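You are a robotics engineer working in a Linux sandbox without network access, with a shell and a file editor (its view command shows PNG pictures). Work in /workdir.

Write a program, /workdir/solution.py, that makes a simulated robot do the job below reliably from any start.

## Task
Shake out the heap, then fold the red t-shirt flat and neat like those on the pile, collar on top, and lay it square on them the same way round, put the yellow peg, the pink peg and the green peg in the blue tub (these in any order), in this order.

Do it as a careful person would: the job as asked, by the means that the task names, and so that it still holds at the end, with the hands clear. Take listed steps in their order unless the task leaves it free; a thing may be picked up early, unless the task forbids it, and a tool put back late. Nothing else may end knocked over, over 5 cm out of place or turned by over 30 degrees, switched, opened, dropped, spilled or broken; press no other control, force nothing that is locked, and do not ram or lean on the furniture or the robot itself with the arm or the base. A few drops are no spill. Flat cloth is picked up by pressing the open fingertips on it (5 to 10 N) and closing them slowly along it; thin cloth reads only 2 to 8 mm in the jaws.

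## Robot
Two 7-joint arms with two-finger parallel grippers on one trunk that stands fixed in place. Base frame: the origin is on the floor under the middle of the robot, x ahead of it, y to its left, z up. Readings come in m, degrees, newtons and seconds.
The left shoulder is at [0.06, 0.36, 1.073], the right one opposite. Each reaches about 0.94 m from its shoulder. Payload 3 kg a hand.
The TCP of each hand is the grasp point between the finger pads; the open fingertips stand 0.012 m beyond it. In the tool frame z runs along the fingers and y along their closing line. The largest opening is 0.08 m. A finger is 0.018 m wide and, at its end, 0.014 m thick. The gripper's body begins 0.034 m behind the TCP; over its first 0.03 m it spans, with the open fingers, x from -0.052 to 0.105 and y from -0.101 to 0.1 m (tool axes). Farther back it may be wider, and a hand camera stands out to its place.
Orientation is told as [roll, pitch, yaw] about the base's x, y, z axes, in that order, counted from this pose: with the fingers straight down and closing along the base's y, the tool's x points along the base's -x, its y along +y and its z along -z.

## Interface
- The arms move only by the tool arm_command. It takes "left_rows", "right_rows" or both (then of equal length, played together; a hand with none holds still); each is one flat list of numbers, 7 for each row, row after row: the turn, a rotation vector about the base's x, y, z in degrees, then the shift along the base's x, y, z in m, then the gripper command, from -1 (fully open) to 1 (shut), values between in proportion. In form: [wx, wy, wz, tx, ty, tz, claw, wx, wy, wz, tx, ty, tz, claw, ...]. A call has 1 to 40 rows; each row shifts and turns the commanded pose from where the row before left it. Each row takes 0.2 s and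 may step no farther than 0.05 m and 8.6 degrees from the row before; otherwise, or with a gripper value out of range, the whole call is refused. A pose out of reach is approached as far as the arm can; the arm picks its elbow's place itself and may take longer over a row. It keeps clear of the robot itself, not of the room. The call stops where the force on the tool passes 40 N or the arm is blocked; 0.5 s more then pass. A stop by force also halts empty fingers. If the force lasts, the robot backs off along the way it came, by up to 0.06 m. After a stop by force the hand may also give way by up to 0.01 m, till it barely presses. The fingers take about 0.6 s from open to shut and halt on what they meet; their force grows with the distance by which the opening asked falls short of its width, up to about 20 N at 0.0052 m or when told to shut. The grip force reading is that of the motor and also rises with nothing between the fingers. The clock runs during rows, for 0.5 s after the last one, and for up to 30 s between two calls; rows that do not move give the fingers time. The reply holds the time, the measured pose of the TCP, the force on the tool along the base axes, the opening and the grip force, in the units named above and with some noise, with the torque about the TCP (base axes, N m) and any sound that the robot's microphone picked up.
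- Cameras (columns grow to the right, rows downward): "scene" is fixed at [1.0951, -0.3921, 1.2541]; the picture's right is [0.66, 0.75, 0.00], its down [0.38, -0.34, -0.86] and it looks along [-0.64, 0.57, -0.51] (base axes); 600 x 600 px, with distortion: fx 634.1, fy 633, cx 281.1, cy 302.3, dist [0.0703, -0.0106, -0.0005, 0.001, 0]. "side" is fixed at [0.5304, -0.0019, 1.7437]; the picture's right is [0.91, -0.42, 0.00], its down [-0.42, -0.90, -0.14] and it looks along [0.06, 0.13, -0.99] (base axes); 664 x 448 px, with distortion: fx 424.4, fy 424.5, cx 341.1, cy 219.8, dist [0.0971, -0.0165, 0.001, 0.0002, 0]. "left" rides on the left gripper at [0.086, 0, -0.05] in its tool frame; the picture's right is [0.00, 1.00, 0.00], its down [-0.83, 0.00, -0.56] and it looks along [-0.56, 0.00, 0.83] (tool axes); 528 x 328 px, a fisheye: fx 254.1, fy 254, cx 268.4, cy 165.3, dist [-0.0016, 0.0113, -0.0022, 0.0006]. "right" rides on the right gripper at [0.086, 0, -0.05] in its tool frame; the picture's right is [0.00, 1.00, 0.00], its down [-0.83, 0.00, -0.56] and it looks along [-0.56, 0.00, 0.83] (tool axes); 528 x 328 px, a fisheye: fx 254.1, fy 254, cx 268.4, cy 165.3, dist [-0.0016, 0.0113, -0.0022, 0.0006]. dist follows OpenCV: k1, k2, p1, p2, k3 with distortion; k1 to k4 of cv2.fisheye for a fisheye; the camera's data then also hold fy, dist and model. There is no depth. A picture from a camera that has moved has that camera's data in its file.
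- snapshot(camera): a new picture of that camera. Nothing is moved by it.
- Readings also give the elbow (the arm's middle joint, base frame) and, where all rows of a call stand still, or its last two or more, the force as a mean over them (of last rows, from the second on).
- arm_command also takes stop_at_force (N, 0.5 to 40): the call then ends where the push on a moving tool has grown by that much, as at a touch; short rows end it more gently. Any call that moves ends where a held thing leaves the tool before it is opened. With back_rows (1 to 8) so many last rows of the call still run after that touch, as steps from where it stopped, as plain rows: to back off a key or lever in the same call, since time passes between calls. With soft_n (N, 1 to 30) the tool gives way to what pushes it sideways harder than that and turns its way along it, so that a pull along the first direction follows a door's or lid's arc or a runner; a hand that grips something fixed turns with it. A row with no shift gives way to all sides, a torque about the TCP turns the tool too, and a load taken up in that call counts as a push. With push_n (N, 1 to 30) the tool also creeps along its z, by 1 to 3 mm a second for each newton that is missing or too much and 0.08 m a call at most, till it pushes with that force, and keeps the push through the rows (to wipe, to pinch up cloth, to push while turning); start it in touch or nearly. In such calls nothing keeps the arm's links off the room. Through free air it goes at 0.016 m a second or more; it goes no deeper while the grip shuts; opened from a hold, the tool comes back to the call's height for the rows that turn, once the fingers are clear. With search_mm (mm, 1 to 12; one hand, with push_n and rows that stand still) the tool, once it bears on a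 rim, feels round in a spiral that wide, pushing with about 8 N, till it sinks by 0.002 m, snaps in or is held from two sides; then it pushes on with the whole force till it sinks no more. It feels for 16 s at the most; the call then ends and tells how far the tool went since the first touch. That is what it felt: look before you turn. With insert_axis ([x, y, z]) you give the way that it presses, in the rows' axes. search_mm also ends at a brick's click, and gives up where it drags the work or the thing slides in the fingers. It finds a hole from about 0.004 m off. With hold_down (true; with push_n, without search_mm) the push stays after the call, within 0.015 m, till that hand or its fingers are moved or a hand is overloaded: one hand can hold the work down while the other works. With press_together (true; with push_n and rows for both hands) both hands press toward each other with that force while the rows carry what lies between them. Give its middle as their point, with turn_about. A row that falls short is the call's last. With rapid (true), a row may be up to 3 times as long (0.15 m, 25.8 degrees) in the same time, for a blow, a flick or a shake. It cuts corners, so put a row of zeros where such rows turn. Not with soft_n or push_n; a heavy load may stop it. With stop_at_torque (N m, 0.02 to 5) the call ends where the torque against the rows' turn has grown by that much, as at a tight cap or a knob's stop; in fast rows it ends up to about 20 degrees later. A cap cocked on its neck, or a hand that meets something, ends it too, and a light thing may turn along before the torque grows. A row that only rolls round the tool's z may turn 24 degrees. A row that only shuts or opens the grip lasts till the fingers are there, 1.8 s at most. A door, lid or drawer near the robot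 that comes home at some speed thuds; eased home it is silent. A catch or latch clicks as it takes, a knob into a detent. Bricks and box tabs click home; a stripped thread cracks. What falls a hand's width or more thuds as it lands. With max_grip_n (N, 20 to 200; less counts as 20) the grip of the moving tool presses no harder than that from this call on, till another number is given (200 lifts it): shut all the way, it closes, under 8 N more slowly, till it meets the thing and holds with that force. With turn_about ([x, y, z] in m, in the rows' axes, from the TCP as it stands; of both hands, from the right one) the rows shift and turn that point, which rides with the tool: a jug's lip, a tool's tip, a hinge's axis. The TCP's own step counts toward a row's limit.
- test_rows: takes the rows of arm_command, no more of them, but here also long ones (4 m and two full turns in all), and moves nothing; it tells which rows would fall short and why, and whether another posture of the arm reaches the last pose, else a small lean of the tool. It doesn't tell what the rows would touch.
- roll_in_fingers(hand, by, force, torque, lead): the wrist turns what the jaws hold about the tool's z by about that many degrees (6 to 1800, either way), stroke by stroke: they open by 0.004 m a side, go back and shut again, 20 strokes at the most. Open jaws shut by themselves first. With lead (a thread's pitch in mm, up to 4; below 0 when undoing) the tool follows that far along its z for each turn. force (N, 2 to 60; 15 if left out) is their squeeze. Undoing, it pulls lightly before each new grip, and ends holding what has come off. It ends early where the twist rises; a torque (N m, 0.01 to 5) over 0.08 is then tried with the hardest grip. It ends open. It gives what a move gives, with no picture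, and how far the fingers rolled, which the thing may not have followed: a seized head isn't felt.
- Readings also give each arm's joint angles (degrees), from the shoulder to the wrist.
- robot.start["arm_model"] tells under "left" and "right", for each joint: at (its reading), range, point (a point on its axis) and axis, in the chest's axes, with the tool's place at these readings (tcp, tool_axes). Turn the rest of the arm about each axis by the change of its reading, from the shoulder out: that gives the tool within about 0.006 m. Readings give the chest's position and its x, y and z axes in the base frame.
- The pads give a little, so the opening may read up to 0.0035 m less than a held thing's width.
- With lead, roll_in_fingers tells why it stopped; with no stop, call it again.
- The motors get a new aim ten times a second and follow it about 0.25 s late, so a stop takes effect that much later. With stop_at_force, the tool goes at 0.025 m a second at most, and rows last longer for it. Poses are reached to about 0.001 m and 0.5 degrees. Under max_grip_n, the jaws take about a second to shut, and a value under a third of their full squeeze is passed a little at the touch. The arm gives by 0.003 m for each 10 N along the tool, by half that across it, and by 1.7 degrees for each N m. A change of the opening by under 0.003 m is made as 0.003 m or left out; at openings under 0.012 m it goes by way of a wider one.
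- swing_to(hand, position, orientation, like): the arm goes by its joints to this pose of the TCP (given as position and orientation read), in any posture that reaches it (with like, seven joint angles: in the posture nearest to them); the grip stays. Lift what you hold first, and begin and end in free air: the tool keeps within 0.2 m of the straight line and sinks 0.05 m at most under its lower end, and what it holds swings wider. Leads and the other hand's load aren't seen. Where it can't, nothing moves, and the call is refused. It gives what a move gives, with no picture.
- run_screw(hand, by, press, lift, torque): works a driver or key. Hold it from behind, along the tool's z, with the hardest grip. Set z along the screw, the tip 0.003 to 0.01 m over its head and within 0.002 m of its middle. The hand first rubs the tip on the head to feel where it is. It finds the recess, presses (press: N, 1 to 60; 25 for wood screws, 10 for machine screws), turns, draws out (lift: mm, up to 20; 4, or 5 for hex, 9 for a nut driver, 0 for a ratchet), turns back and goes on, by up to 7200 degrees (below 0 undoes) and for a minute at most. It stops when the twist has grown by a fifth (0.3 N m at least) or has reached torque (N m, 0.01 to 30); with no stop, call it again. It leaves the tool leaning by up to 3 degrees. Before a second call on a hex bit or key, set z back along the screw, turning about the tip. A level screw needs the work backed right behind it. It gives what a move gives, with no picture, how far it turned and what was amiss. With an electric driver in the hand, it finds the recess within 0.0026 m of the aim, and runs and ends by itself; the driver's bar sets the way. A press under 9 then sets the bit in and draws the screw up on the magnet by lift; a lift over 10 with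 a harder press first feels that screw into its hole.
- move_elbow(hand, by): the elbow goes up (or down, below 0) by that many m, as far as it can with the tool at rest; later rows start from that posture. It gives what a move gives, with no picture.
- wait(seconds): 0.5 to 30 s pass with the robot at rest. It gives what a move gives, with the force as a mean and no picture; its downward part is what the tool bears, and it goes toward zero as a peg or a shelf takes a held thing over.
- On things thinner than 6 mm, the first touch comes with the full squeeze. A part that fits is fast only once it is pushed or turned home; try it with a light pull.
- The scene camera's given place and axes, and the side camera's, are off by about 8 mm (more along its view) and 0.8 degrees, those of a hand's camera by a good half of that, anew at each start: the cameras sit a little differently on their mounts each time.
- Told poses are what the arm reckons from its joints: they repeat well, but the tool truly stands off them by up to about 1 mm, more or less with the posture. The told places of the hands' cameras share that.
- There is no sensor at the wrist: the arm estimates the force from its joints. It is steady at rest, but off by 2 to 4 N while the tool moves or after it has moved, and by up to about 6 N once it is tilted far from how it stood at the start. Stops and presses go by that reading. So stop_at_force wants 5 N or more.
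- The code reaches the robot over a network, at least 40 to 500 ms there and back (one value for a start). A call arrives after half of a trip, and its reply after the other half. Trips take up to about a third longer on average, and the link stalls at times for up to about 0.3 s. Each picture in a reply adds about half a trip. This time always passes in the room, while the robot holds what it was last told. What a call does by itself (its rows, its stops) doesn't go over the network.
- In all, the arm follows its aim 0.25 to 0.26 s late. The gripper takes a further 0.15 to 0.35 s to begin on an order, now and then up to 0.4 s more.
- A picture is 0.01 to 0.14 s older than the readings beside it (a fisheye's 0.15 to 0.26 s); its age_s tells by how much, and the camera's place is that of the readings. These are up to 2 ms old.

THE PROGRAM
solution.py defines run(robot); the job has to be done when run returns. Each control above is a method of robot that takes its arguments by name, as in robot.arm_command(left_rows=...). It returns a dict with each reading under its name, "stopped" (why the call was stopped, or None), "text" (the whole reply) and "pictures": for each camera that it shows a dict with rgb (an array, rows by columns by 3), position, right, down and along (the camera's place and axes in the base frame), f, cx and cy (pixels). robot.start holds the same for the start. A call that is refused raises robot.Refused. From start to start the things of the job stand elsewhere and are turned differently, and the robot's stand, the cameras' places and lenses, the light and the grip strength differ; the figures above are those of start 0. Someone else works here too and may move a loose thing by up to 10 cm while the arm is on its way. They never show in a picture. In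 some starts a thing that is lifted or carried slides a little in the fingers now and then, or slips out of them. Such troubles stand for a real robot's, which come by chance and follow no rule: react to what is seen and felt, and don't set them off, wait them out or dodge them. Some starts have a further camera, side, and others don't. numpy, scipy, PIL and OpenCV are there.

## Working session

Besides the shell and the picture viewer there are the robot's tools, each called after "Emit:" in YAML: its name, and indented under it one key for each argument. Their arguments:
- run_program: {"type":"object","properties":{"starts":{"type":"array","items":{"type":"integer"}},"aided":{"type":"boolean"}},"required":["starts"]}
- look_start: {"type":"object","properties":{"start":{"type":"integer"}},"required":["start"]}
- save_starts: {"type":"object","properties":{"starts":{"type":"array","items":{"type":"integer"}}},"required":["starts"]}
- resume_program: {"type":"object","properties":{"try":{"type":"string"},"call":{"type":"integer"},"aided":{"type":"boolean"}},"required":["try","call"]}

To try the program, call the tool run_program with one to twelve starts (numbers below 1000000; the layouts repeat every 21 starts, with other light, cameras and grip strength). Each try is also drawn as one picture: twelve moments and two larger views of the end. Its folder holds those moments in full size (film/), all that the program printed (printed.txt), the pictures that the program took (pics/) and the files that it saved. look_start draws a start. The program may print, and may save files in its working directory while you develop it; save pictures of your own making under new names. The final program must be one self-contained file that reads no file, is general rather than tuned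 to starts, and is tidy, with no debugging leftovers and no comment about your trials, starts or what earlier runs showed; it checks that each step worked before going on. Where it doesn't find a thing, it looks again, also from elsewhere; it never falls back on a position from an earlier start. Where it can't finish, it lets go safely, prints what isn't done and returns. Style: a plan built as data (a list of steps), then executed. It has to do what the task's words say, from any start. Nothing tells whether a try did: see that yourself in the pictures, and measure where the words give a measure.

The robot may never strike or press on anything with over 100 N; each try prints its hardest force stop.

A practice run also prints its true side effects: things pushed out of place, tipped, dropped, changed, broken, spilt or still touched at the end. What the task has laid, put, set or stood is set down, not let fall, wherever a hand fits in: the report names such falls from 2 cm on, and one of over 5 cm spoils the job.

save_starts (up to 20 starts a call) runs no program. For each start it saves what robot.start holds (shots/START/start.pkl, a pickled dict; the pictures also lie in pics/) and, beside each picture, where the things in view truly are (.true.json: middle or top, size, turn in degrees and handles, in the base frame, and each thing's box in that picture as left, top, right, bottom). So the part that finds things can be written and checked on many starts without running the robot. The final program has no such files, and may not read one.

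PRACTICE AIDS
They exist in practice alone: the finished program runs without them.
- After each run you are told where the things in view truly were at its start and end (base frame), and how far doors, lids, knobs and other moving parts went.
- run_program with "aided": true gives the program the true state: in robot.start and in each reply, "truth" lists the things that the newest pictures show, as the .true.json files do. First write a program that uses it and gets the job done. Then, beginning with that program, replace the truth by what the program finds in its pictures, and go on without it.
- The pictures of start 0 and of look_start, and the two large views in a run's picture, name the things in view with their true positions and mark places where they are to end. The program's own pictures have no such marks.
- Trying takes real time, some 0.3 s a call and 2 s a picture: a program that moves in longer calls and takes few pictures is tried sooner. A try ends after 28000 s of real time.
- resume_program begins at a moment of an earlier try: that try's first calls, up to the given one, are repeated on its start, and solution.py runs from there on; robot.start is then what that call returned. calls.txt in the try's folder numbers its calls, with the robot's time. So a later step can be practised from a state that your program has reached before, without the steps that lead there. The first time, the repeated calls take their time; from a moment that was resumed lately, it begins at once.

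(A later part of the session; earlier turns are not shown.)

Emit:
run_program:
  starts: [3,6,8,11,14,17,19,0,15,18,13,5]
  aided: true

```text
start 3: the program ran to its end; ended at 377 s after 146 calls; force stops 1, the hardest at 40 N; side effects: tee pile was pushed out of place; picture: runs/042_start3/film.png
truly, at the start (base frame, m): small red t-shirt middle [0.77, -0.063, 0.775], its own corners (two of the hem, then the upper outer ends) [[0.763, -0.107, 0.741], [0.743, -0.057, 0.742], [0.76, 0.053, 0.741], [0.828, -0.103, 0.741]], the middle of its top edge [0.771, -0.033, 0.796], 18% lying open; yellow peg middle [0.561, 0.465, 0.749], turned 102.0 degrees; peg tub top [0.635, 0.287, 0.744], turned -67.0 degrees; pink peg middle [0.621, 0.459, 0.749], turned -80.0 degrees; green peg middle [0.69, 0.451, 0.749], turned -70.0 degrees; blue tub middle [0.635, 0.287, 0.765], turned -67.0 degrees; folded green t-shirt middle [0.889, 0.269, 0.771], turned -95.0 degrees; folded blue t-shirt middle [0.89, 0.266, 0.75], turned -97.0 degrees
truly, at the end (base frame, m): small red t-shirt middle [0.75, 0.082, 0.795], its own corners (two of the hem, then the upper outer ends) [[0.837, 0.11, 0.792], [0.807, 0.05, 0.786], [0.821, 0.099, 0.784], [0.794, 0.022, 0.798]], the middle of its top edge [0.869, 0.036, 0.783], 30% lying open; yellow peg middle [0.561, 0.465, 0.749], turned 102.0 degrees; peg tub top [0.635, 0.287, 0.744], turned -67.0 degrees; pink peg middle [0.621, 0.459, 0.749], turned -80.0 degrees; green peg middle [0.69, 0.451, 0.749], turned -70.0 degrees; blue tub middle [0.635, 0.287, 0.765], turned -67.0 degrees; washing basket middle [0.726, -0.458, 0.785], turned -2.0 degrees
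Done.

start 6: the program ran to its end; ended at 378 s after 144 calls; force stops 0; side effects: tee pile was pushed out of place; picture: runs/042_start6/film.png
truly, at the start (base frame, m): small red t-shirt middle [0.767, -0.109, 0.772], its own corners (two of the hem, then the upper outer ends) [[0.846, -0.105, 0.741], [0.774, -0.114, 0.741], [0.718, -0.011, 0.741], [0.822, -0.186, 0.741]], the middle of its top edge [0.683, -0.087, 0.745], 20% lying open; yellow peg middle [0.555, 0.422, 0.749], turned -33.0 degrees; peg tub top [0.606, 0.209, 0.744], turned -86.0 degrees; pink peg middle [0.634, 0.337, 0.749], turned -102.0 degrees; green peg middle [0.705, 0.384, 0.749], turned -111.0 degrees; blue tub middle [0.606, 0.209, 0.765], turned -86.0 degrees
truly, at the end (base frame, m): small red t-shirt middle [0.753, 0.034, 0.795], its own corners (two of the hem, then the upper outer ends) [[0.849, 0.079, 0.783], [0.826, -0.009, 0.788], [0.794, 0.059, 0.786], [0.806, -0.032, 0.804]], the middle of its top edge [0.866, 0.013, 0.783], 27% lying open; yellow peg middle [0.555, 0.422, 0.749], turned -33.0 degrees; peg tub top [0.606, 0.209, 0.744], turned -86.0 degrees; pink peg middle [0.634, 0.337, 0.749], turned -102.0 degrees; green peg middle [0.705, 0.384, 0.749], turned -111.0 degrees; blue tub middle [0.606, 0.209, 0.765], turned -86.0 degrees; washing basket middle [0.726, -0.488, 0.785], turned -11.0 degrees
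Done.

start 8: the program ran to its end; ended at 155 s after 67 calls; force stops 0; side effects: child tee on the floor; picture: runs/042_start8/film.png
truly, at the start (base frame, m): small red t-shirt middle [0.77, -0.013, 0.775], its own corners (two of the hem, then the upper outer ends) [[0.763, -0.057, 0.741], [0.743, -0.007, 0.742], [0.76, 0.103, 0.741], [0.828, -0.053, 0.741]], the middle of its top edge [0.771, 0.017, 0.796], 18% lying open; yellow peg middle [0.57, 0.49, 0.749], turned -93.0 degrees; peg tub top [0.626, 0.324, 0.744], turned -85.0 degrees; pink peg middle [0.633, 0.49, 0.749], turned -107.0 degrees; green peg middle [0.709, 0.501, 0.749], turned -59.0 degrees; blue tub middle [0.626, 0.324, 0.765], turned -85.0 degrees
truly, at the end (base frame, m): small red t-shirt middle [0.512, -0.157, 0.023], its own corners (two of the hem, then the upper outer ends) [[0.518, -0.067, 0.002], [0.562, 0.07, 0.009], [0.455, -0.154, 0.001], [0.558, -0.267, 0.001]], the middle of its top edge [0.504, -0.212, 0.002], 27% lying open; yellow peg middle [0.57, 0.49, 0.749], turned -93.0 degrees; peg tub top [0.626, 0.324, 0.744], turned -85.0 degrees; pink peg middle [0.633, 0.49, 0.749], turned -107.0 degrees; green peg middle [0.709, 0.501, 0.749], turned -59.0 degrees; washing basket middle [0.727, -0.413, 0.785], turned 3.0 degrees; blue tub middle [0.626, 0.324, 0.765], turned -85.0 degrees
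Setback at 'spread the shirt out': the shirt does not lie as this step needs
Not done: spread the shirt out; smooth it with its chest up; fold its sides under; fold it in half; bring the pile within reach; lay the shirt on the pile

start 11: the program ran to its end; ended at 513 s after 190 calls; force stops 1, the hardest at 40 N; side effects: tee pile was pushed out of place; picture: runs/042_start11/film.png
truly, at the start (base frame, m): small red t-shirt middle [0.77, -0.113, 0.775], its own corners (two of the hem, then the upper outer ends) [[0.763, -0.157, 0.741], [0.743, -0.107, 0.742], [0.76, 0.003, 0.741], [0.828, -0.153, 0.741]], the middle of its top edge [0.771, -0.083, 0.796], 18% lying open; yellow peg middle [0.547, 0.441, 0.749], turned 102.0 degrees; peg tub top [0.607, 0.237, 0.744], turned -88.0 degrees; pink peg middle [0.625, 0.406, 0.749], turned -75.0 degrees; green peg middle [0.677, 0.394, 0.749], turned -85.0 degrees; blue tub middle [0.607, 0.237, 0.765], turned -88.0 degrees
truly, at the end (base frame, m): small red t-shirt middle [0.77, 0.089, 0.796], its own corners (two of the hem, then the upper outer ends) [[0.862, 0.096, 0.783], [0.807, 0.04, 0.787], [0.827, 0.094, 0.788], [0.83, 0.036, 0.799]], the middle of its top edge [0.887, 0.036, 0.782], 30% lying open; yellow peg middle [0.547, 0.441, 0.749], turned 102.0 degrees; peg tub top [0.607, 0.237, 0.744], turned -88.0 degrees; pink peg middle [0.625, 0.406, 0.749], turned -75.0 degrees; green peg middle [0.677, 0.394, 0.749], turned -85.0 degrees; blue tub middle [0.607, 0.237, 0.765], turned -88.0 degrees; washing basket middle [0.768, -0.492, 0.785], turned -1.0 degrees; folded green t-shirt middle [0.779, 0.09, 0.771], turned -110.0 degrees
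Done.

start 14: the program ran to its end; ended at 423 s after 160 calls; force stops 0; side effects: none; picture: runs/042_start14/film.png
truly, at the start (base frame, m): small red t-shirt middle [0.77, -0.113, 0.775], its own corners (two of the hem, then the upper outer ends) [[0.763, -0.157, 0.741], [0.743, -0.107, 0.742], [0.761, 0.002, 0.741], [0.828, -0.153, 0.741]], the middle of its top edge [0.771, -0.084, 0.796], 18% lying open; yellow peg middle [0.563, 0.424, 0.749], turned 124.0 degrees; peg tub top [0.633, 0.235, 0.744], turned -113.0 degrees; pink peg middle [0.636, 0.412, 0.749], turned -82.0 degrees; green peg middle [0.687, 0.401, 0.749], turned -86.0 degrees; blue tub middle [0.633, 0.235, 0.765], turned -113.0 degrees
truly, at the end (base frame, m): small red t-shirt middle [0.754, -0.073, 0.746], its own corners (two of the hem, then the upper outer ends) [[0.627, -0.29, 0.743], [0.863, -0.31, 0.755], [0.791, 0.026, 0.746], [0.591, 0.022, 0.741]], the middle of its top edge [0.788, 0.126, 0.746], 79% lying open; yellow peg middle [0.563, 0.424, 0.749], turned 124.0 degrees; peg tub top [0.633, 0.235, 0.744], turned -113.0 degrees; pink peg middle [0.636, 0.412, 0.749], turned -82.0 degrees; green peg middle [0.687, 0.401, 0.749], turned -86.0 degrees; blue tub middle [0.633, 0.235, 0.765], turned -113.0 degrees; washing basket middle [0.763, -0.465, 0.785], turned 5.0 degrees
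Setback at 'fold its sides under': the shirt does not lie as this step needs
Not done: fold its sides under; fold it in half; bring the pile within reach; lay the shirt on the pile

start 17: the program ran to its end; ended at 158 s after 68 calls; force stops 0; side effects: child tee on the floor; picture: runs/042_start17/film.png
truly, at the start (base frame, m): small red t-shirt middle [0.77, -0.013, 0.775], its own corners (two of the hem, then the upper outer ends) [[0.763, -0.057, 0.741], [0.743, -0.007, 0.742], [0.761, 0.102, 0.741], [0.828, -0.053, 0.741]], the middle of its top edge [0.771, 0.016, 0.796], 18% lying open; yellow peg middle [0.572, 0.502, 0.749], turned -94.0 degrees; peg tub top [0.62, 0.369, 0.744], turned -88.0 degrees; pink peg middle [0.63, 0.51, 0.749], turned -99.0 degrees; green peg middle [0.684, 0.504, 0.749], turned -100.0 degrees; blue tub middle [0.62, 0.369, 0.765], turned -88.0 degrees
truly, at the end (base frame, m): small red t-shirt middle [0.524, -0.164, 0.023], its own corners (two of the hem, then the upper outer ends) [[0.559, -0.141, 0.005], [0.579, 0.04, 0.002], [0.466, -0.142, 0.014], [0.511, -0.335, 0.001]], the middle of its top edge [0.509, -0.142, 0.002], 29% lying open; yellow peg middle [0.572, 0.502, 0.749], turned -94.0 degrees; peg tub top [0.62, 0.369, 0.744], turned -88.0 degrees; pink peg middle [0.63, 0.51, 0.749], turned -99.0 degrees; green peg middle [0.684, 0.504, 0.749], turned -100.0 degrees; washing basket middle [0.754, -0.389, 0.785], turned 7.0 degrees; blue tub middle [0.62, 0.369, 0.765], turned -88.0 degrees
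Setback at 'spread the shirt out': the shirt does not lie as this step needs
Not done: spread the shirt out; smooth it with its chest up; fold its sides under; fold it in half; bring the pile within reach; lay the shirt on the pile

start 19: the program ran to its end; ended at 168 s after 69 calls; force stops 1, the hardest at 40 N; side effects: child tee on the floor; picture: runs/042_start19/film.png
truly, at the start (base frame, m): small red t-shirt middle [0.767, -0.01, 0.772], its own corners (two of the hem, then the upper outer ends) [[0.846, -0.005, 0.741], [0.774, -0.014, 0.741], [0.718, 0.089, 0.741], [0.822, -0.086, 0.741]], the middle of its top edge [0.683, 0.013, 0.745], 20% lying open; yellow peg middle [0.58, 0.504, 0.749], turned -101.0 degrees; peg tub top [0.645, 0.342, 0.744], turned -96.0 degrees; pink peg middle [0.63, 0.505, 0.749], turned -95.0 degrees; green peg middle [0.687, 0.482, 0.749], turned -74.0 degrees; blue tub middle [0.645, 0.342, 0.765], turned -96.0 degrees
truly, at the end (base frame, m): small red t-shirt middle [0.509, -0.157, 0.022], its own corners (two of the hem, then the upper outer ends) [[0.55, -0.069, 0.001], [0.522, 0.068, 0.003], [0.481, -0.165, 0.01], [0.569, -0.264, 0.001]], the middle of its top edge [0.504, -0.159, 0.002], 29% lying open; yellow peg middle [0.58, 0.504, 0.749], turned -101.0 degrees; peg tub top [0.645, 0.342, 0.744], turned -96.0 degrees; pink peg middle [0.63, 0.505, 0.749], turned -95.0 degrees; green peg middle [0.687, 0.482, 0.749], turned -74.0 degrees; washing basket middle [0.797, -0.401, 0.785], turned 8.0 degrees; blue tub middle [0.645, 0.342, 0.765], turned -96.0 degrees
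Setback at 'spread the shirt out': the shirt does not lie as this step needs
Not done: spread the shirt out; smooth it with its chest up; fold its sides under; fold it in half; bring the pile within reach; lay the shirt on the pile

start 0: the program ran to its end; ended at 380 s after 146 calls; force stops 0; side effects: tee pile was pushed out of place; picture: runs/042_start0/film.png
truly, at the start (base frame, m): small red t-shirt middle [0.77, -0.113, 0.775], its own corners (two of the hem, then the upper outer ends) [[0.763, -0.157, 0.741], [0.743, -0.107, 0.742], [0.76, 0.003, 0.741], [0.828, -0.153, 0.741]], the middle of its top edge [0.771, -0.083, 0.796], 18% lying open; yellow peg middle [0.555, 0.381, 0.749], turned -144.0 degrees; peg tub top [0.643, 0.187, 0.744], turned -58.0 degrees; pink peg middle [0.641, 0.384, 0.749], turned -94.0 degrees; green peg middle [0.702, 0.365, 0.749], turned -90.0 degrees; blue tub middle [0.643, 0.187, 0.765], turned -58.0 degrees
truly, at the end (base frame, m): small red t-shirt middle [0.736, -0.015, 0.795], its own corners (two of the hem, then the upper outer ends) [[0.811, 0.028, 0.783], [0.787, -0.07, 0.794], [0.793, 0.01, 0.786], [0.808, -0.061, 0.795]], the middle of its top edge [0.859, -0.005, 0.783], 29% lying open; yellow peg middle [0.555, 0.381, 0.749], turned -144.0 degrees; peg tub top [0.643, 0.187, 0.744], turned -58.0 degrees; pink peg middle [0.641, 0.384, 0.749], turned -94.0 degrees; green peg middle [0.702, 0.365, 0.749], turned -90.0 degrees; blue tub middle [0.643, 0.187, 0.765], turned -58.0 degrees; washing basket middle [0.791, -0.487, 0.785], turned -5.0 degrees
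Setback at 'lay the shirt on the pile': the shirt does not lie square on the pile
Not done: lay the shirt on the pile

start 15: the program ran to its end; ended at 321 s after 136 calls; force stops 0; side effects: none; picture: runs/042_start15/film.png
truly, at the start (base frame, m): small red t-shirt middle [0.773, 0.059, 0.772], its own corners (two of the hem, then the upper outer ends) [[0.694, 0.055, 0.741], [0.766, 0.064, 0.741], [0.822, -0.039, 0.741], [0.718, 0.136, 0.741]], the middle of its top edge [0.857, 0.037, 0.745], 21% lying open; yellow peg middle [0.55, 0.538, 0.749], turned -135.0 degrees; peg tub top [0.621, 0.331, 0.744], turned -85.0 degrees; pink peg middle [0.632, 0.492, 0.749], turned -108.0 degrees; green peg middle [0.685, 0.522, 0.749], turned -86.0 degrees; blue tub middle [0.621, 0.331, 0.765], turned -85.0 degrees
truly, at the end (base frame, m): small red t-shirt middle [0.753, 0.023, 0.745], its own corners (two of the hem, then the upper outer ends) [[0.62, -0.199, 0.742], [0.87, -0.176, 0.781], [0.787, 0.126, 0.756], [0.572, 0.122, 0.742]], the middle of its top edge [0.775, 0.224, 0.742], 82% lying open; yellow peg middle [0.55, 0.538, 0.749], turned -135.0 degrees; peg tub top [0.621, 0.331, 0.744], turned -85.0 degrees; pink peg middle [0.632, 0.492, 0.749], turned -108.0 degrees; green peg middle [0.685, 0.522, 0.749], turned -86.0 degrees; blue tub middle [0.621, 0.331, 0.765], turned -85.0 degrees; washing basket middle [0.792, -0.321, 0.785], turned 14.0 degrees
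Setback at 'fold its sides under': the shirt does not lie as this step needs
Not done: fold its sides under; fold it in half; bring the pile within reach; lay the shirt on the pile

start 18: the program ran to its end; ended at 210 s after 76 calls; force stops 0; side effects: child tee on the floor; picture: runs/042_start18/film.png
truly, at the start (base frame, m): small red t-shirt middle [0.77, -0.113, 0.775], its own corners (two of the hem, then the upper outer ends) [[0.763, -0.157, 0.741], [0.743, -0.107, 0.742], [0.761, 0.002, 0.741], [0.828, -0.153, 0.741]], the middle of its top edge [0.771, -0.084, 0.796], 18% lying open; yellow peg middle [0.552, 0.372, 0.749], turned 74.0 degrees; peg tub top [0.616, 0.187, 0.744], turned -75.0 degrees; pink peg middle [0.615, 0.399, 0.749], turned -77.0 degrees; green peg middle [0.682, 0.352, 0.749], turned -86.0 degrees; blue tub middle [0.616, 0.187, 0.765], turned -75.0 degrees
truly, at the end (base frame, m): small red t-shirt middle [0.525, -0.067, 0.021], its own corners (two of the hem, then the upper outer ends) [[0.566, -0.022, 0.001], [0.518, 0.148, 0.003], [0.53, 0.052, 0.001], [0.437, -0.264, 0.001]], the middle of its top edge [0.465, -0.071, 0.001], 28% lying open; yellow peg middle [0.552, 0.372, 0.749], turned 74.0 degrees; peg tub top [0.616, 0.187, 0.744], turned -75.0 degrees; pink peg middle [0.615, 0.399, 0.749], turned -77.0 degrees; green peg middle [0.682, 0.352, 0.749], turned -86.0 degrees; blue tub middle [0.616, 0.187, 0.765], turned -75.0 degrees; washing basket middle [0.733, -0.472, 0.785], turned -3.0 degrees
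Setback at 'spread the shirt out': the shirt does not lie as this step needs
Not done: spread the shirt out; smooth it with its chest up; fold its sides under; fold it in half; bring the pile within reach; lay the shirt on the pile

start 13: the program ran to its end; ended at 351 s after 144 calls; force stops 1, the hardest at 40 N; side effects: none; picture: runs/042_start13/film.png
truly, at the start (base frame, m): small red t-shirt middle [0.77, -0.013, 0.775], its own corners (two of the hem, then the upper outer ends) [[0.763, -0.057, 0.741], [0.743, -0.007, 0.742], [0.761, 0.102, 0.741], [0.828, -0.053, 0.741]], the middle of its top edge [0.771, 0.016, 0.796], 18% lying open; yellow peg middle [0.577, 0.486, 0.749], turned -77.0 degrees; peg tub top [0.611, 0.286, 0.744], turned -83.0 degrees; pink peg middle [0.642, 0.46, 0.749], turned -92.0 degrees; green peg middle [0.703, 0.45, 0.749], turned -101.0 degrees; blue tub middle [0.611, 0.286, 0.765], turned -83.0 degrees
truly, at the end (base frame, m): small red t-shirt middle [0.751, -0.005, 0.746], its own corners (two of the hem, then the upper outer ends) [[0.85, -0.224, 0.751], [0.67, -0.219, 0.742], [0.598, 0.101, 0.742], [0.781, 0.101, 0.75]], the middle of its top edge [0.745, 0.191, 0.742], 75% lying open; yellow peg middle [0.577, 0.486, 0.749], turned -77.0 degrees; peg tub top [0.611, 0.286, 0.744], turned -83.0 degrees; pink peg middle [0.642, 0.46, 0.749], turned -92.0 degrees; green peg middle [0.703, 0.45, 0.749], turned -101.0 degrees; blue tub middle [0.611, 0.286, 0.765], turned -83.0 degrees; washing basket middle [0.816, -0.424, 0.785], turned 1.0 degrees
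Setback at 'fold its sides under': the shirt does not lie as this step needs
Not done: fold its sides under; fold it in half; bring the pile within reach; lay the shirt on the pile

start 5: the program ran to its end; ended at 399 s after 151 calls; force stops 0; side effects: tee pile was pushed out of place; picture: runs/042_start5/film.png
truly, at the start (base frame, m): small red t-shirt middle [0.767, -0.009, 0.772], its own corners (two of the hem, then the upper outer ends) [[0.846, -0.005, 0.741], [0.774, -0.014, 0.741], [0.718, 0.089, 0.741], [0.822, -0.086, 0.741]], the middle of its top edge [0.683, 0.013, 0.745], 20% lying open; yellow peg middle [0.57, 0.5, 0.749], turned -91.0 degrees; peg tub top [0.624, 0.276, 0.744], turned -72.0 degrees; pink peg middle [0.629, 0.446, 0.749], turned -101.0 degrees; green peg middle [0.688, 0.472, 0.749], turned -105.0 degrees; blue tub middle [0.624, 0.276, 0.765], turned -72.0 degrees
truly, at the end (base frame, m): small red t-shirt middle [0.758, 0.091, 0.796], its own corners (two of the hem, then the upper outer ends) [[0.821, 0.084, 0.79], [0.801, 0.017, 0.783], [0.803, 0.102, 0.793], [0.821, 0.024, 0.795]], the middle of its top edge [0.868, 0.039, 0.783], 29% lying open; yellow peg middle [0.57, 0.5, 0.749], turned -91.0 degrees; peg tub top [0.624, 0.276, 0.744], turned -72.0 degrees; pink peg middle [0.629, 0.446, 0.749], turned -101.0 degrees; green peg middle [0.688, 0.472, 0.749], turned -105.0 degrees; blue tub middle [0.624, 0.276, 0.765], turned -72.0 degrees; washing basket middle [0.791, -0.361, 0.785], turned 8.0 degrees
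Done.
```

```bash
cd /workdir; for n in 8 17 19 18; do echo == $n; sed -n '/STEP lay a sh/,$p' runs/042_start$n/log.txt | sed -E 's/ E\[[^]]*\] J\[[^]]*\]//g' | cut -c1-250 | head -40; done 2>&1 | head -75; python3 dev/pairs.py 042 lay 0 12 2>&1 | tail -1; cat dev/pairs.py
```

```text
== 8
STEP lay a shoulder of the shirt bare 103.3
  PART hem -1 0.92 [ 1.    -0.111] 163 of [ 1.008 -0.092] 166
  PART hem 1 0.97 [ 1.005 -0.062] 170 of [ 1.008 -0.092] 166
  PART hem -1 0.92 [ 1.    -0.111] 163 of [ 1.008 -0.092] 166
  PART hem 1 0.97 [ 1.005 -0.062] 170 of [ 1.008 -0.092] 166
TAKE left [   0.855    0.096    0.752 -171.892   23.76     3.385] -126.89151824043226 [0.868 0.114]
  #44 t=109.1 w=952  L[0.855 0.096 0.764][   0   24 -172]F[-0.4 -0.8  0.2] 50.0mm 0.1N  
  #45 t=111.2 w=977 {'stop_at_force': 6} L[0.855 0.096 0.757][   0   24 -172]F[-2.  -0.7  1.8] 50.0mm 0.0N stopped in row 6 (left hand): the force on the tool changed by as much as was asked; the commanded pose now lies on the  
  #46 t=114.7 w=1021 {'push_n': 7} L[0.858 0.096 0.756][   0   24 -172]F[-1.2 -2.   6.7] 6.3mm 20.5N  
  #47 t=117.3 w=1058  L[0.857 0.097 0.795][  15    8 -134]F[-1.3 -1.4 -2.4] 5.5mm 32.7N  
  #48 t=118.5 w=1074  R[ 0.809 -0.189  0.82 ][ 0  0 82]F[-0.5 -0.6 -0.6] 39.8mm 0.1N  
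  #49 t=119.9 w=1088  R[ 0.808 -0.189  0.92 ][ 0  0 82]F[-0.2  1.  -1.3] 39.8mm 0.0N  
TAKE right [ 0.589 -0.13   0.752 28.188  0.     0.   ] 388.1880251802237 [ 0.572 -0.144]
  #50 t=122.9 w=1121  R[ 0.59  -0.13   0.765][ 0  0 28]F[-0.9  0.   0.2] 39.8mm 0.0N  
  #51 t=124.7 w=1142 {'stop_at_force': 6} R[ 0.59  -0.131  0.754][ 0  0 28]F[-0.7  0.6  3. ] 39.9mm 0.2N  
  #52 t=126.8 w=1165 {'push_n': 7} R[ 0.59  -0.129  0.754][ 0  0 28]F[-1.2  1.5  7.1] 2.4mm 33.3N  
  #53 t=129.9 w=1203  L[0.638 0.12  1.199][  12    5 -134]F[-0.4 -1.1 -0.7] 5.5mm 33.0N R[ 0.638 -0.214  1.197][-13  -3  90]F[-0.8  1.1 -1. ] 2.3mm 33.0N  
  #54 t=133.9 w=1239 {'stop_at_force': 5} L[0.639 0.194 1.199][  12    5 -134]F[-1.  -4.4  0.5] 5.6mm 33.4N R[ 0.638 -0.287  1.196][-13  -3  90]F[-0.8  2.1 -1.4] 2.3mm 32.9N stopped in row 17 (left hand): the force on the tool changed by as much as w
  #55 t=134.8 w=1246  L[0.639 0.18  1.2  ][  12    6 -134]F[-0.9 -1.5 -0.7] 5.5mm 33.1N R[ 0.64  -0.271  1.2  ][-13  -2  90]F[-0.2  0.8 -0.6] 2.3mm 32.2N  
  #56 t=136.6 w=1263 {'rapid': True} L[0.638 0.18  1.2  ][  12    6 -134]F[ 0.3 -2.6 -1.3] 5.5mm 32.7N R[ 0.639 -0.272  1.2  ][-13  -2  90]F[-0.1  2.2 -1.2] 2.3mm 32.5N  
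HANG 0.45099999999999996 [[ 0.615 -0.031  1.   ]
 [ 0.639 -0.278  1.201]
 [ 0.657 -0.108  0.904]
 [ 0.65   0.188  1.179]
 [ 0.618  0.122  1.004]]
  #57 t=142.4 w=1325  L[0.406 0.175 0.78 ][   0    0 -115]F[ 0.  -2.9 -0.8] 5.4mm 32.8N R[ 0.553 -0.231  0.78 ][  0  20 110]F[-0.1 -0.2 -0.2] 2.3mm 33.0N  
  #58 t=143.6 w=1342  L[0.406 0.175 0.78 ][   0    0 -115]F[ 0.4 -3.  -0.2] 40.4mm 0.1N  
  #59 t=145.0 w=1355  L[0.406 0.174 0.88 ][   0    0 -115]F[-0.2 -1.  -0.5] 40.4mm 0.2N  
  #60 t=147.7 w=1372  L[0.679 0.155 1.17 ][  0   0 -90]F[-1.6 -3.7  1. ] 80.0mm 0.1N  
DUMP v07_look call 61 area 0.0004
STEP spread the shirt out 147.7
SETBACK spread the shirt out the shirt does not lie as this step needs
  #62 t=148.7 w=1379  L[0.679 0.154 1.17 ][  0   0 -90]F[-1.8 -3.8  0.9] 80.0mm 0.0N  
  #63 t=149.5 w=1383  L[0.679 0.154 1.17 ][  0   0 -90]F[-1.6 -3.9  0.7] 80.0mm 0.1N  
  #64 t=151.9 w=1396  L[0.55  0.313 1.12 ][  0   0 -60]F[-0.8 -2.5 -0.2] 80.0mm 0.0N  
  #65 t=153.1 w=1414  R[ 0.553 -0.23   0.78 ][  0  20 110]F[-0.4  0.4  0.1] 40.3mm 0.0N  
  #66 t=154.5 w=1421  R[ 0.552 -0.231  0.88 ][  0  20 110]F[-0.1  0.8 -0.8] 40.3mm 0.0N  
== 17
STEP lay a shoulder of the shirt bare 103.3
  PART hem -1 0.89 [ 0.974 -0.02 ] 172 of [ 0.968 -0.029] 171
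  PART hem 1 0.96 [ 0.965 -0.012] 174 of [ 0.968 -0.029] 171
  PART hem -1 0.89 [ 0.974 -0.02 ] 172 of [ 0.968 -0.029] 171
  PART hem 1 0.96 [ 0.965 -0.012] 174 of [ 0.968 -0.029] 171
TAKE left [   0.846    0.189    0.752 -128.216   14.847   18.857] -128.2156113857196 [0.86  0.206]
  #45 t=107.3 w=914  L[0.847 0.189 0.765][   0   24 -128]F[ 0.  -0.3  1.7] 50.1mm 0.0N  
  #46 t=109.1 w=932 {'stop_at_force': 6} L[0.846 0.188 0.757][   0   24 -128]F[ 0.7 -0.9  1.5] 50.1mm 0.1N stopped in row 6 (left hand): the force on the tool changed by as much as was asked; the commanded pose now lies on the  
  #47 t=115.5 w=1005 {'push_n': 7} L[0.848 0.19  0.757][   0   24 -129]F[0.1 0.1 8.5] 6.2mm 18.3N  
  #48 t=117.8 w=1035  L[0.848 0.19  0.796][  5  -1 -90]F[ 0.9 -1.4  1.4] 6.0mm 17.6N  
  #49 t=119.0 w=1048  R[ 0.801 -0.205  0.821][ 0  0 82]F[-1.5 -0.2 -0.5] 39.6mm 0.0N  
  #50 t=120.5 w=1063  R[ 0.802 -0.205  0.921][ 0  0 82]F[-1.  -0.7 -1. ] 39.6mm 0.2N  
TAKE right [ 0.552 -0.107  0.752 31.945  0.     0.   ] 391.94523572254377 [ 0.534 -0.12 ]
  #51 t=123.5 w=1097  R[ 0.552 -0.106  0.765][ 0  0 32]F[0.1 0.1 0.3] 39.6mm 0.1N  
  #52 t=125.3 w=1119 {'stop_at_force': 6} R[ 0.551 -0.107  0.754][ 0  0 32]F[-1.   0.2  2.7] 39.5mm 0.1N  
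  #53 t=131.7 w=1195 {'push_n': 7} R[ 0.553 -0.107  0.754][ 0  0 32]F[ 1.4 -1.5  6.8] 3.6mm 14.5N  
  #54 t=134.8 w=1242  L[0.637 0.181 1.2  ][ 12  -4 -90]F[ 0.2 -0.5  1.8] 6.0mm 18.1N R[ 0.635 -0.22   1.196][-12  -3  90]F[-0.4  0.2 -0.8] 3.4mm 14.2N  
  #55 t=138.1 w=1276 {'stop_at_force': 5} L[0.637 0.235 1.2  ][ 12  -4 -90]F[ 1.3 -4.6  0.9] 6.0mm 17.4N R[ 0.635 -0.275  1.196][-12  -3  90]F[-1.   2.5  0. ] 3.4mm 14.1N stopped in row 13 (left hand): the force on the tool changed by as much as was 
  #56 t=138.8 w=1283  L[0.637 0.223 1.2  ][ 13  -3 -90]F[ 0.7 -1.6  1.2] 6.0mm 17.4N R[ 0.637 -0.26   1.2  ][-13  -2  90]F[-0.9 -0.8 -1.2] 3.4mm 13.5N  
  #57 t=140.6 w=1303 {'rapid': True} L[0.637 0.222 1.2  ][ 13  -3 -90]F[ 0.9 -1.6 -0.2] 5.2mm 39.7N R[ 0.637 -0.26   1.2  ][-13  -2  90]F[-1.3  0.6 -0.9] 3.4mm 13.8N  
HANG 0.48029999999999995 [[ 0.605 -0.014  1.025]
 [ 0.64  -0.272  1.19 ]
 [ 0.661 -0.107  0.898]
 [ 0.64   0.215  1.194]
 [ 0.661  0.129  1.   ]]
  #58 t=146.5 w=1364  L[0.398 0.207 0.781][  0   0 -70]F[-0.1 -1.8  0.6] 5.1mm 40.2N R[ 0.555 -0.227  0.78 ][  0  20 110]F[ 0.6  0.  -0.7] 3.2mm 14.1N  
  #59 t=147.8 w=1384  L[0.398 0.207 0.78 ][  0   0 -70]F[ 0.1 -0.9  0.4] 40.0mm 0.0N  
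  #60 t=149.2 w=1398  L[0.399 0.207 0.88 ][  0   0 -70]F[ 0.3 -0.7 -0.1] 40.0mm 0.1N  
  #61 t=151.8 w=1416  L[0.677 0.181 1.17 ][  0   0 -90]F[ 0.4 -1.2  0.6] 80.0mm 0.1N  
DUMP v07_look call 62 area 0.0010
STEP spread the shirt out 151.8
SETBACK spread the shirt out the shirt does not lie as this step needs
  #63 t=152.8 w=1424  L[0.677 0.181 1.17 ][  0   0 -90]F[ 0.3 -1.2  0.7] 80.0mm 0.0N  
  #64 t=153.6 w=1429  L[0.677 0.181 1.17 ][  0   0 -90]F[ 0.3 -1.2  0.7] 80.0mm 0.0N  
  #65 t=155.2 w=1439  L[0.547 0.341 1.12 ][  0   0 -60]F[ 0.4 -0.6  1.9] 80.0mm 0.0N  
  #66 t=156.4 w=1456  R[ 0.555 -0.226  0.78 ][  0  20 110]F[ 0.1 -1.2 -0.7] 40.4mm 0.1N  
12
exec(open('/workdir/dev/seq.py').read().split("if __name__")[0])
run,key,lo,hi=sys.argv[1],sys.argv[2],int(sys.argv[3]),int(sys.argv[4]); P=[]
for d in sorted(glob.glob(f'/workdir/runs/{run}*'),key=lambda d:int(d.split('start')[1])):
    ev=events(d)
    P+=[(a,b) for a,b in zip(ev,ev[1:]) if b[3]==key and b[4]]
print(len(P))
sheet([cv2.resize(zoom(*e[:3]),None,fx=0.8,fy=0.8,interpolation=cv2.INTER_AREA) for p in P[lo:hi] for e in p],6)
```

```bash
cd /workdir && python3 dev/pairs.py 042 lay 0 12
```

```text
12
```

View /workdir/dev/m.jpg

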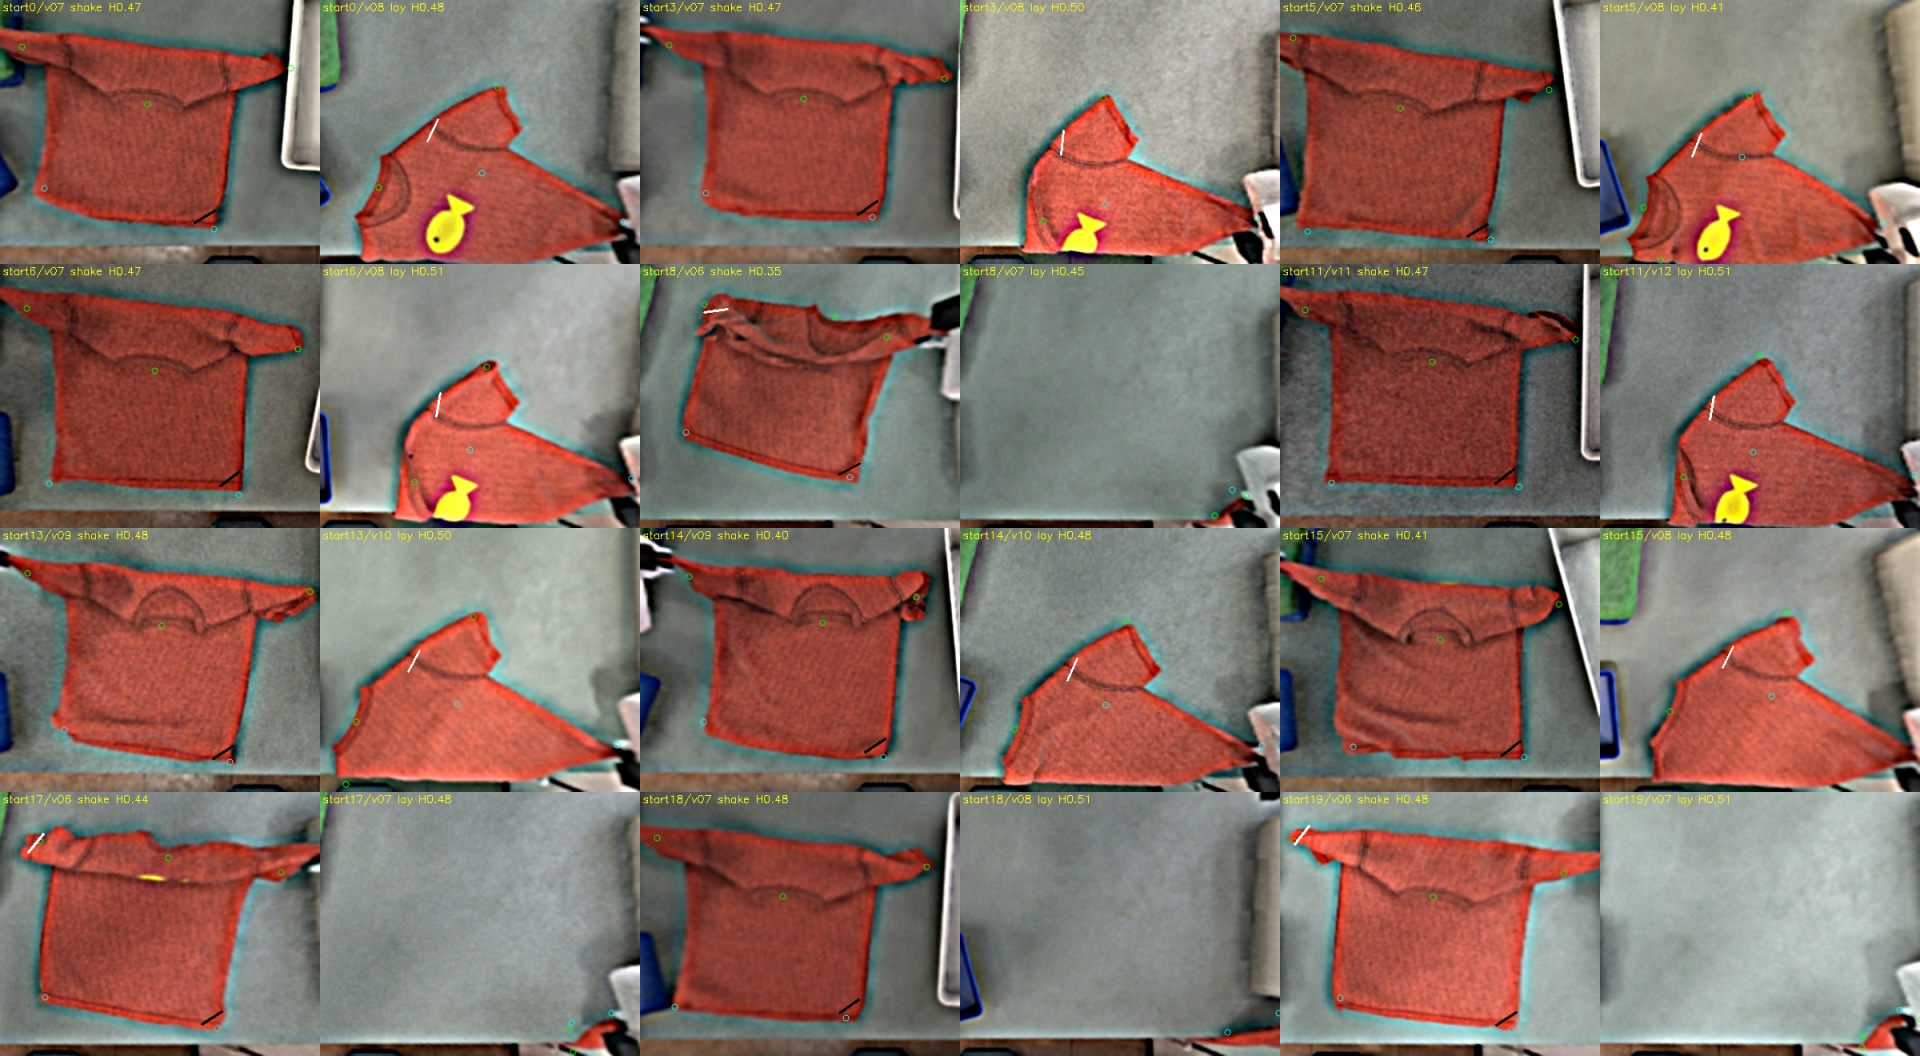

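```bash
cd /workdir && python3 dev/seq.py 5 042_13:10-14 042_14:10-14 042_15:8-12 && for n in 13 14 15; do echo == $n; sed -n '/STEP spread/,$p' runs/042_start$n/log.txt | grep -E "^(FLAT|LAY|TAKE|HANG|DUMP|  PART)" | cut -c1-150 | uniq; done
```

```text
== 13
  PART sleeve 1 0.86 [0.611 0.171] -115 of [0.616 0.175] -117
  PART shoulder 1 0.93 [0.611 0.179] -118 of [0.616 0.175] -117
  PART sleeve 1 0.86 [0.611 0.171] -115 of [0.616 0.175] -117
  PART shoulder 1 0.93 [0.611 0.179] -118 of [0.616 0.175] -117
TAKE shoulder [   0.703    0.064    0.752 -118.227    0.      -0.   ]
HANG 0.3861 [[ 0.637 -0.259  1.248]
LAY -0.013949999999999269 0.3861 [-0.318  0.222]
DUMP v11_look call 105 area 0.1205
  PART sleeve -1 0.73 [0.759 0.195] -102 of [0.722 0.211] -91
  PART shoulder -1 0.98 [0.756 0.203] -97 of [0.722 0.211] -91
  PART hem -1 0.93 [0.73  0.235] -87 of [0.722 0.211] -91
  PART sleeve -1 0.73 [0.759 0.195] -102 of [0.722 0.211] -91
  PART shoulder -1 0.98 [0.756 0.203] -97 of [0.722 0.211] -91
  PART hem -1 0.93 [0.73  0.235] -87 of [0.722 0.211] -91
FLAT 0.0 None None
TAKE right [ 0.617 -0.174  0.752 82.824  0.     0.   ] 82.82398007200078 [ 0.604 -0.192]
TAKE shoulder [  0.614   0.163   0.752 -97.176   1.249   9.922]
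HANG 0.3751 [[ 0.627 -0.245  0.979]
LAY -0.019449999999999273 0.3751 [-0.318  0.222]
DUMP v12_look call 121 area 0.1172
  PART sleeve -1 0.81 [0.773 0.203] -90 of [0.77  0.201] -91
  PART shoulder -1 0.95 [0.756 0.199] -88 of [0.77  0.201] -91
  PART hem -1 0.95 [0.759 0.199] -89 of [0.77  0.201] -91
  PART sleeve -1 0.81 [0.773 0.203] -90 of [0.77  0.201] -91
  PART shoulder -1 0.95 [0.756 0.199] -88 of [0.77  0.201] -91
  PART hem -1 0.95 [0.759 0.199] -89 of [0.77  0.201] -91
FLAT 0.001348 [-0.023  0.016] [-0.007  0.002]
TAKE right [ 0.624 -0.207  0.752 62.109  0.     0.   ] 92.10870823172556 [ 0.61  -0.224]
TAKE shoulder [  0.622   0.136   0.752 -87.891  -0.368   9.993]
HANG 0.3591 [[ 0.624 -0.245  1.248]
LAY -0.02744999999999928 0.3591 [-0.318  0.222]
DUMP v13_look call 137 area 0.1086
  PART sleeve -1 0.33 [0.753 0.181] -92 of [0.707 0.196] -86
FLAT 0.0 None None
== 14
  PART sleeve 1 0.92 [0.597 0.095] -115 of [0.599 0.097] -117
  PART shoulder 1 0.84 [0.593 0.094] -114 of [0.599 0.097] -117
  PART sleeve 1 0.92 [0.597 0.095] -115 of [0.599 0.097] -117
  PART shoulder 1 0.84 [0.593 0.094] -114 of [0.599 0.097] -117
TAKE shoulder [   0.694   -0.014    0.752 -114.009    0.      -0.   ]
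HANG 0.3588 [[ 0.641 -0.299  1.247]
LAY -0.10459999999999936 0.3588 [-0.346  0.156]
DUMP v11_look call 105 area 0.1146
  PART sleeve -1 0.74 [0.789 0.089] -104 of [0.773 0.126] -93
  PART shoulder -1 0.96 [0.782 0.096] -100 of [0.773 0.126] -93
  PART hem -1 0.99 [0.78  0.125] -94 of [0.773 0.126] -93
  PART sleeve -1 0.74 [0.789 0.089] -104 of [0.773 0.126] -93
  PART shoulder -1 0.96 [0.782 0.096] -100 of [0.773 0.126] -93
  PART hem -1 0.99 [0.78  0.125] -94 of [0.773 0.126] -93
FLAT 0.0 None None
TAKE right [ 0.612 -0.267  0.752 50.315 -6.386 -7.696] 80.3152069392342 [ 0.596 -0.282]
TAKE shoulder [  0.638   0.062   0.752 -99.685   1.682   9.857]
HANG 0.36369999999999997 [[ 0.638 -0.285  0.982]
LAY -0.10214999999999938 0.36369999999999997 [-0.346  0.156]
DUMP v12_look call 121 area 0.1121
  PART sleeve -1 0.9 [0.783 0.127] -88 of [0.79  0.119] -92
  PART shoulder -1 0.81 [0.78  0.128] -87 of [0.79  0.119] -92
  PART hem -1 0.96 [0.78  0.122] -91 of [0.79  0.119] -92
  PART sleeve -1 0.9 [0.783 0.127] -88 of [0.79  0.119] -92
  PART shoulder -1 0.81 [0.78  0.128] -87 of [0.79  0.119] -92
  PART hem -1 0.96 [0.78  0.122] -91 of [0.79  0.119] -92
FLAT 0.0022559999999999998 [-0.038  0.002] [-0.035  0.001]
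TAKE right [  0.63   -0.279   0.752 -86.71    0.      0.   ] 93.28985770239561 [ 0.616 -0.296]
TAKE shoulder [  0.648   0.062   0.752 -86.71   -0.574   9.984]
HANG 0.3704 [[ 0.637 -0.298  1.255]
LAY -0.09879999999999936 0.3704 [-0.346  0.156]
DUMP v13_look call 137 area 0.1087
  PART sleeve -1 0.75 [0.8   0.133] -92 of [0.807 0.127] -94
  PART shoulder -1 0.93 [0.79  0.123] -95 of [0.807 0.127] -94
  PART hem -1 0.98 [0.821 0.123] -97 of [0.807 0.127] -94
FLAT 0.0 None None
TAKE right [  0.635  -0.262   0.752  84.877  -2.143 -23.904] 84.87700509061376 [ 0.62  -0.278]
TAKE shoulder [  0.649   0.077   0.752 -95.123   0.893   9.96 ]
HANG 0.37189999999999995 [[ 0.646 -0.285  0.987]
LAY -0.09804999999999939 0.37189999999999995 [-0.346  0.156]
DUMP v14_look call 153 area 0.1107
  PART sleeve -1 0.57 [0.811 0.123] -95 of [0.792 0.119] -95
FLAT 0.002436 None None
== 15
  PART sleeve 1 0.92 [0.625 0.196] -119 of [0.625 0.198] -119
  PART shoulder 1 0.86 [0.622 0.197] -118 of [0.625 0.198] -119
  PART sleeve 1 0.92 [0.625 0.196] -119 of [0.625 0.198] -119
  PART shoulder 1 0.86 [0.622 0.197] -118 of [0.625 0.198] -119
TAKE shoulder [   0.714    0.081    0.752 -118.201    0.      -0.   ]
HANG 0.3791 [[ 0.639 -0.191  1.249]
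LAY 0.02755000000000077 0.3791 [-0.176  0.23 ]
DUMP v09_look call 81 area 0.1160
  PART sleeve -1 0.83 [0.771 0.274] -94 of [0.762 0.28 ] -90
  PART shoulder -1 0.75 [0.795 0.257] -106 of [0.762 0.28 ] -90
  PART hem -1 0.99 [0.752 0.281] -88 of [0.762 0.28 ] -90
  PART sleeve -1 0.83 [0.771 0.274] -94 of [0.762 0.28 ] -90
  PART shoulder -1 0.75 [0.795 0.257] -106 of [0.762 0.28 ] -90
  PART hem -1 0.99 [0.752 0.281] -88 of [0.762 0.28 ] -90
FLAT 0.0 None None
TAKE right [ 0.631 -0.129  0.752 58.906 -5.164 -8.563] 73.9062906437588 [ 0.618 -0.146]
TAKE shoulder [   0.648    0.239    0.752 -106.094   -1.071   10.717]
HANG 0.4109 [[ 0.639 -0.154  0.957]
LAY 0.043450000000000766 0.4109 [-0.176  0.23 ]
DUMP v10_look call 97 area 0.1110
  PART sleeve -1 0.85 [0.798 0.287] -92 of [0.796 0.285] -93
  PART shoulder -1 0.84 [0.799 0.263] -105 of [0.796 0.285] -93
  PART hem -1 0.98 [0.785 0.284] -91 of [0.796 0.285] -93
  PART sleeve -1 0.85 [0.798 0.287] -92 of [0.796 0.285] -93
  PART shoulder -1 0.84 [0.799 0.263] -105 of [0.796 0.285] -93
  PART hem -1 0.98 [0.785 0.284] -91 of [0.796 0.285] -93
FLAT 0.0019199999999999998 [-0.002  0.026] [ 0.082 -0.013]
TAKE right [ 0.635 -0.116  0.752 59.924  0.     0.   ] 74.92391746628279 [ 0.62  -0.132]
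TAKE shoulder [   0.653    0.242    0.752 -105.076    6.242   23.174]
HANG 0.38180000000000003 [[ 0.632 -0.186  1.252]
LAY 0.028900000000000786 0.38180000000000003 [-0.176  0.23 ]
DUMP v11_look call 113 area 0.1115
  PART sleeve -1 0.69 [0.776 0.256] -88 of [0.772 0.254] -89
  PART shoulder -1 0.84 [0.769 0.25 ] -89 of [0.772 0.254] -89
  PART hem -1 0.96 [0.762 0.261] -87 of [0.772 0.254] -89
FLAT 0.0 None None
TAKE right [  0.647  -0.15    0.752 -73.728   0.      0.   ] 91.271751401954 [ 0.634 -0.168]
TAKE shoulder [  0.634   0.189   0.752 -88.728  -0.222   9.998]
HANG 0.36619999999999997 [[ 0.632 -0.172  0.978]
LAY 0.021100000000000757 0.36619999999999997 [-0.176  0.23 ]
DUMP v12_look call 129 area 0.1180
  PART sleeve -1 0.7 [0.779 0.242] -88 of [0.785 0.227] -94
  PART shoulder -1 0.86 [0.767 0.24 ] -87 of [0.785 0.227] -94
  PART hem -1 0.89 [0.761 0.228] -90 of [0.785 0.227] -94
FLAT 0.0029319999999999997 [-0.031  0.002] [-0.029 -0.007]
```

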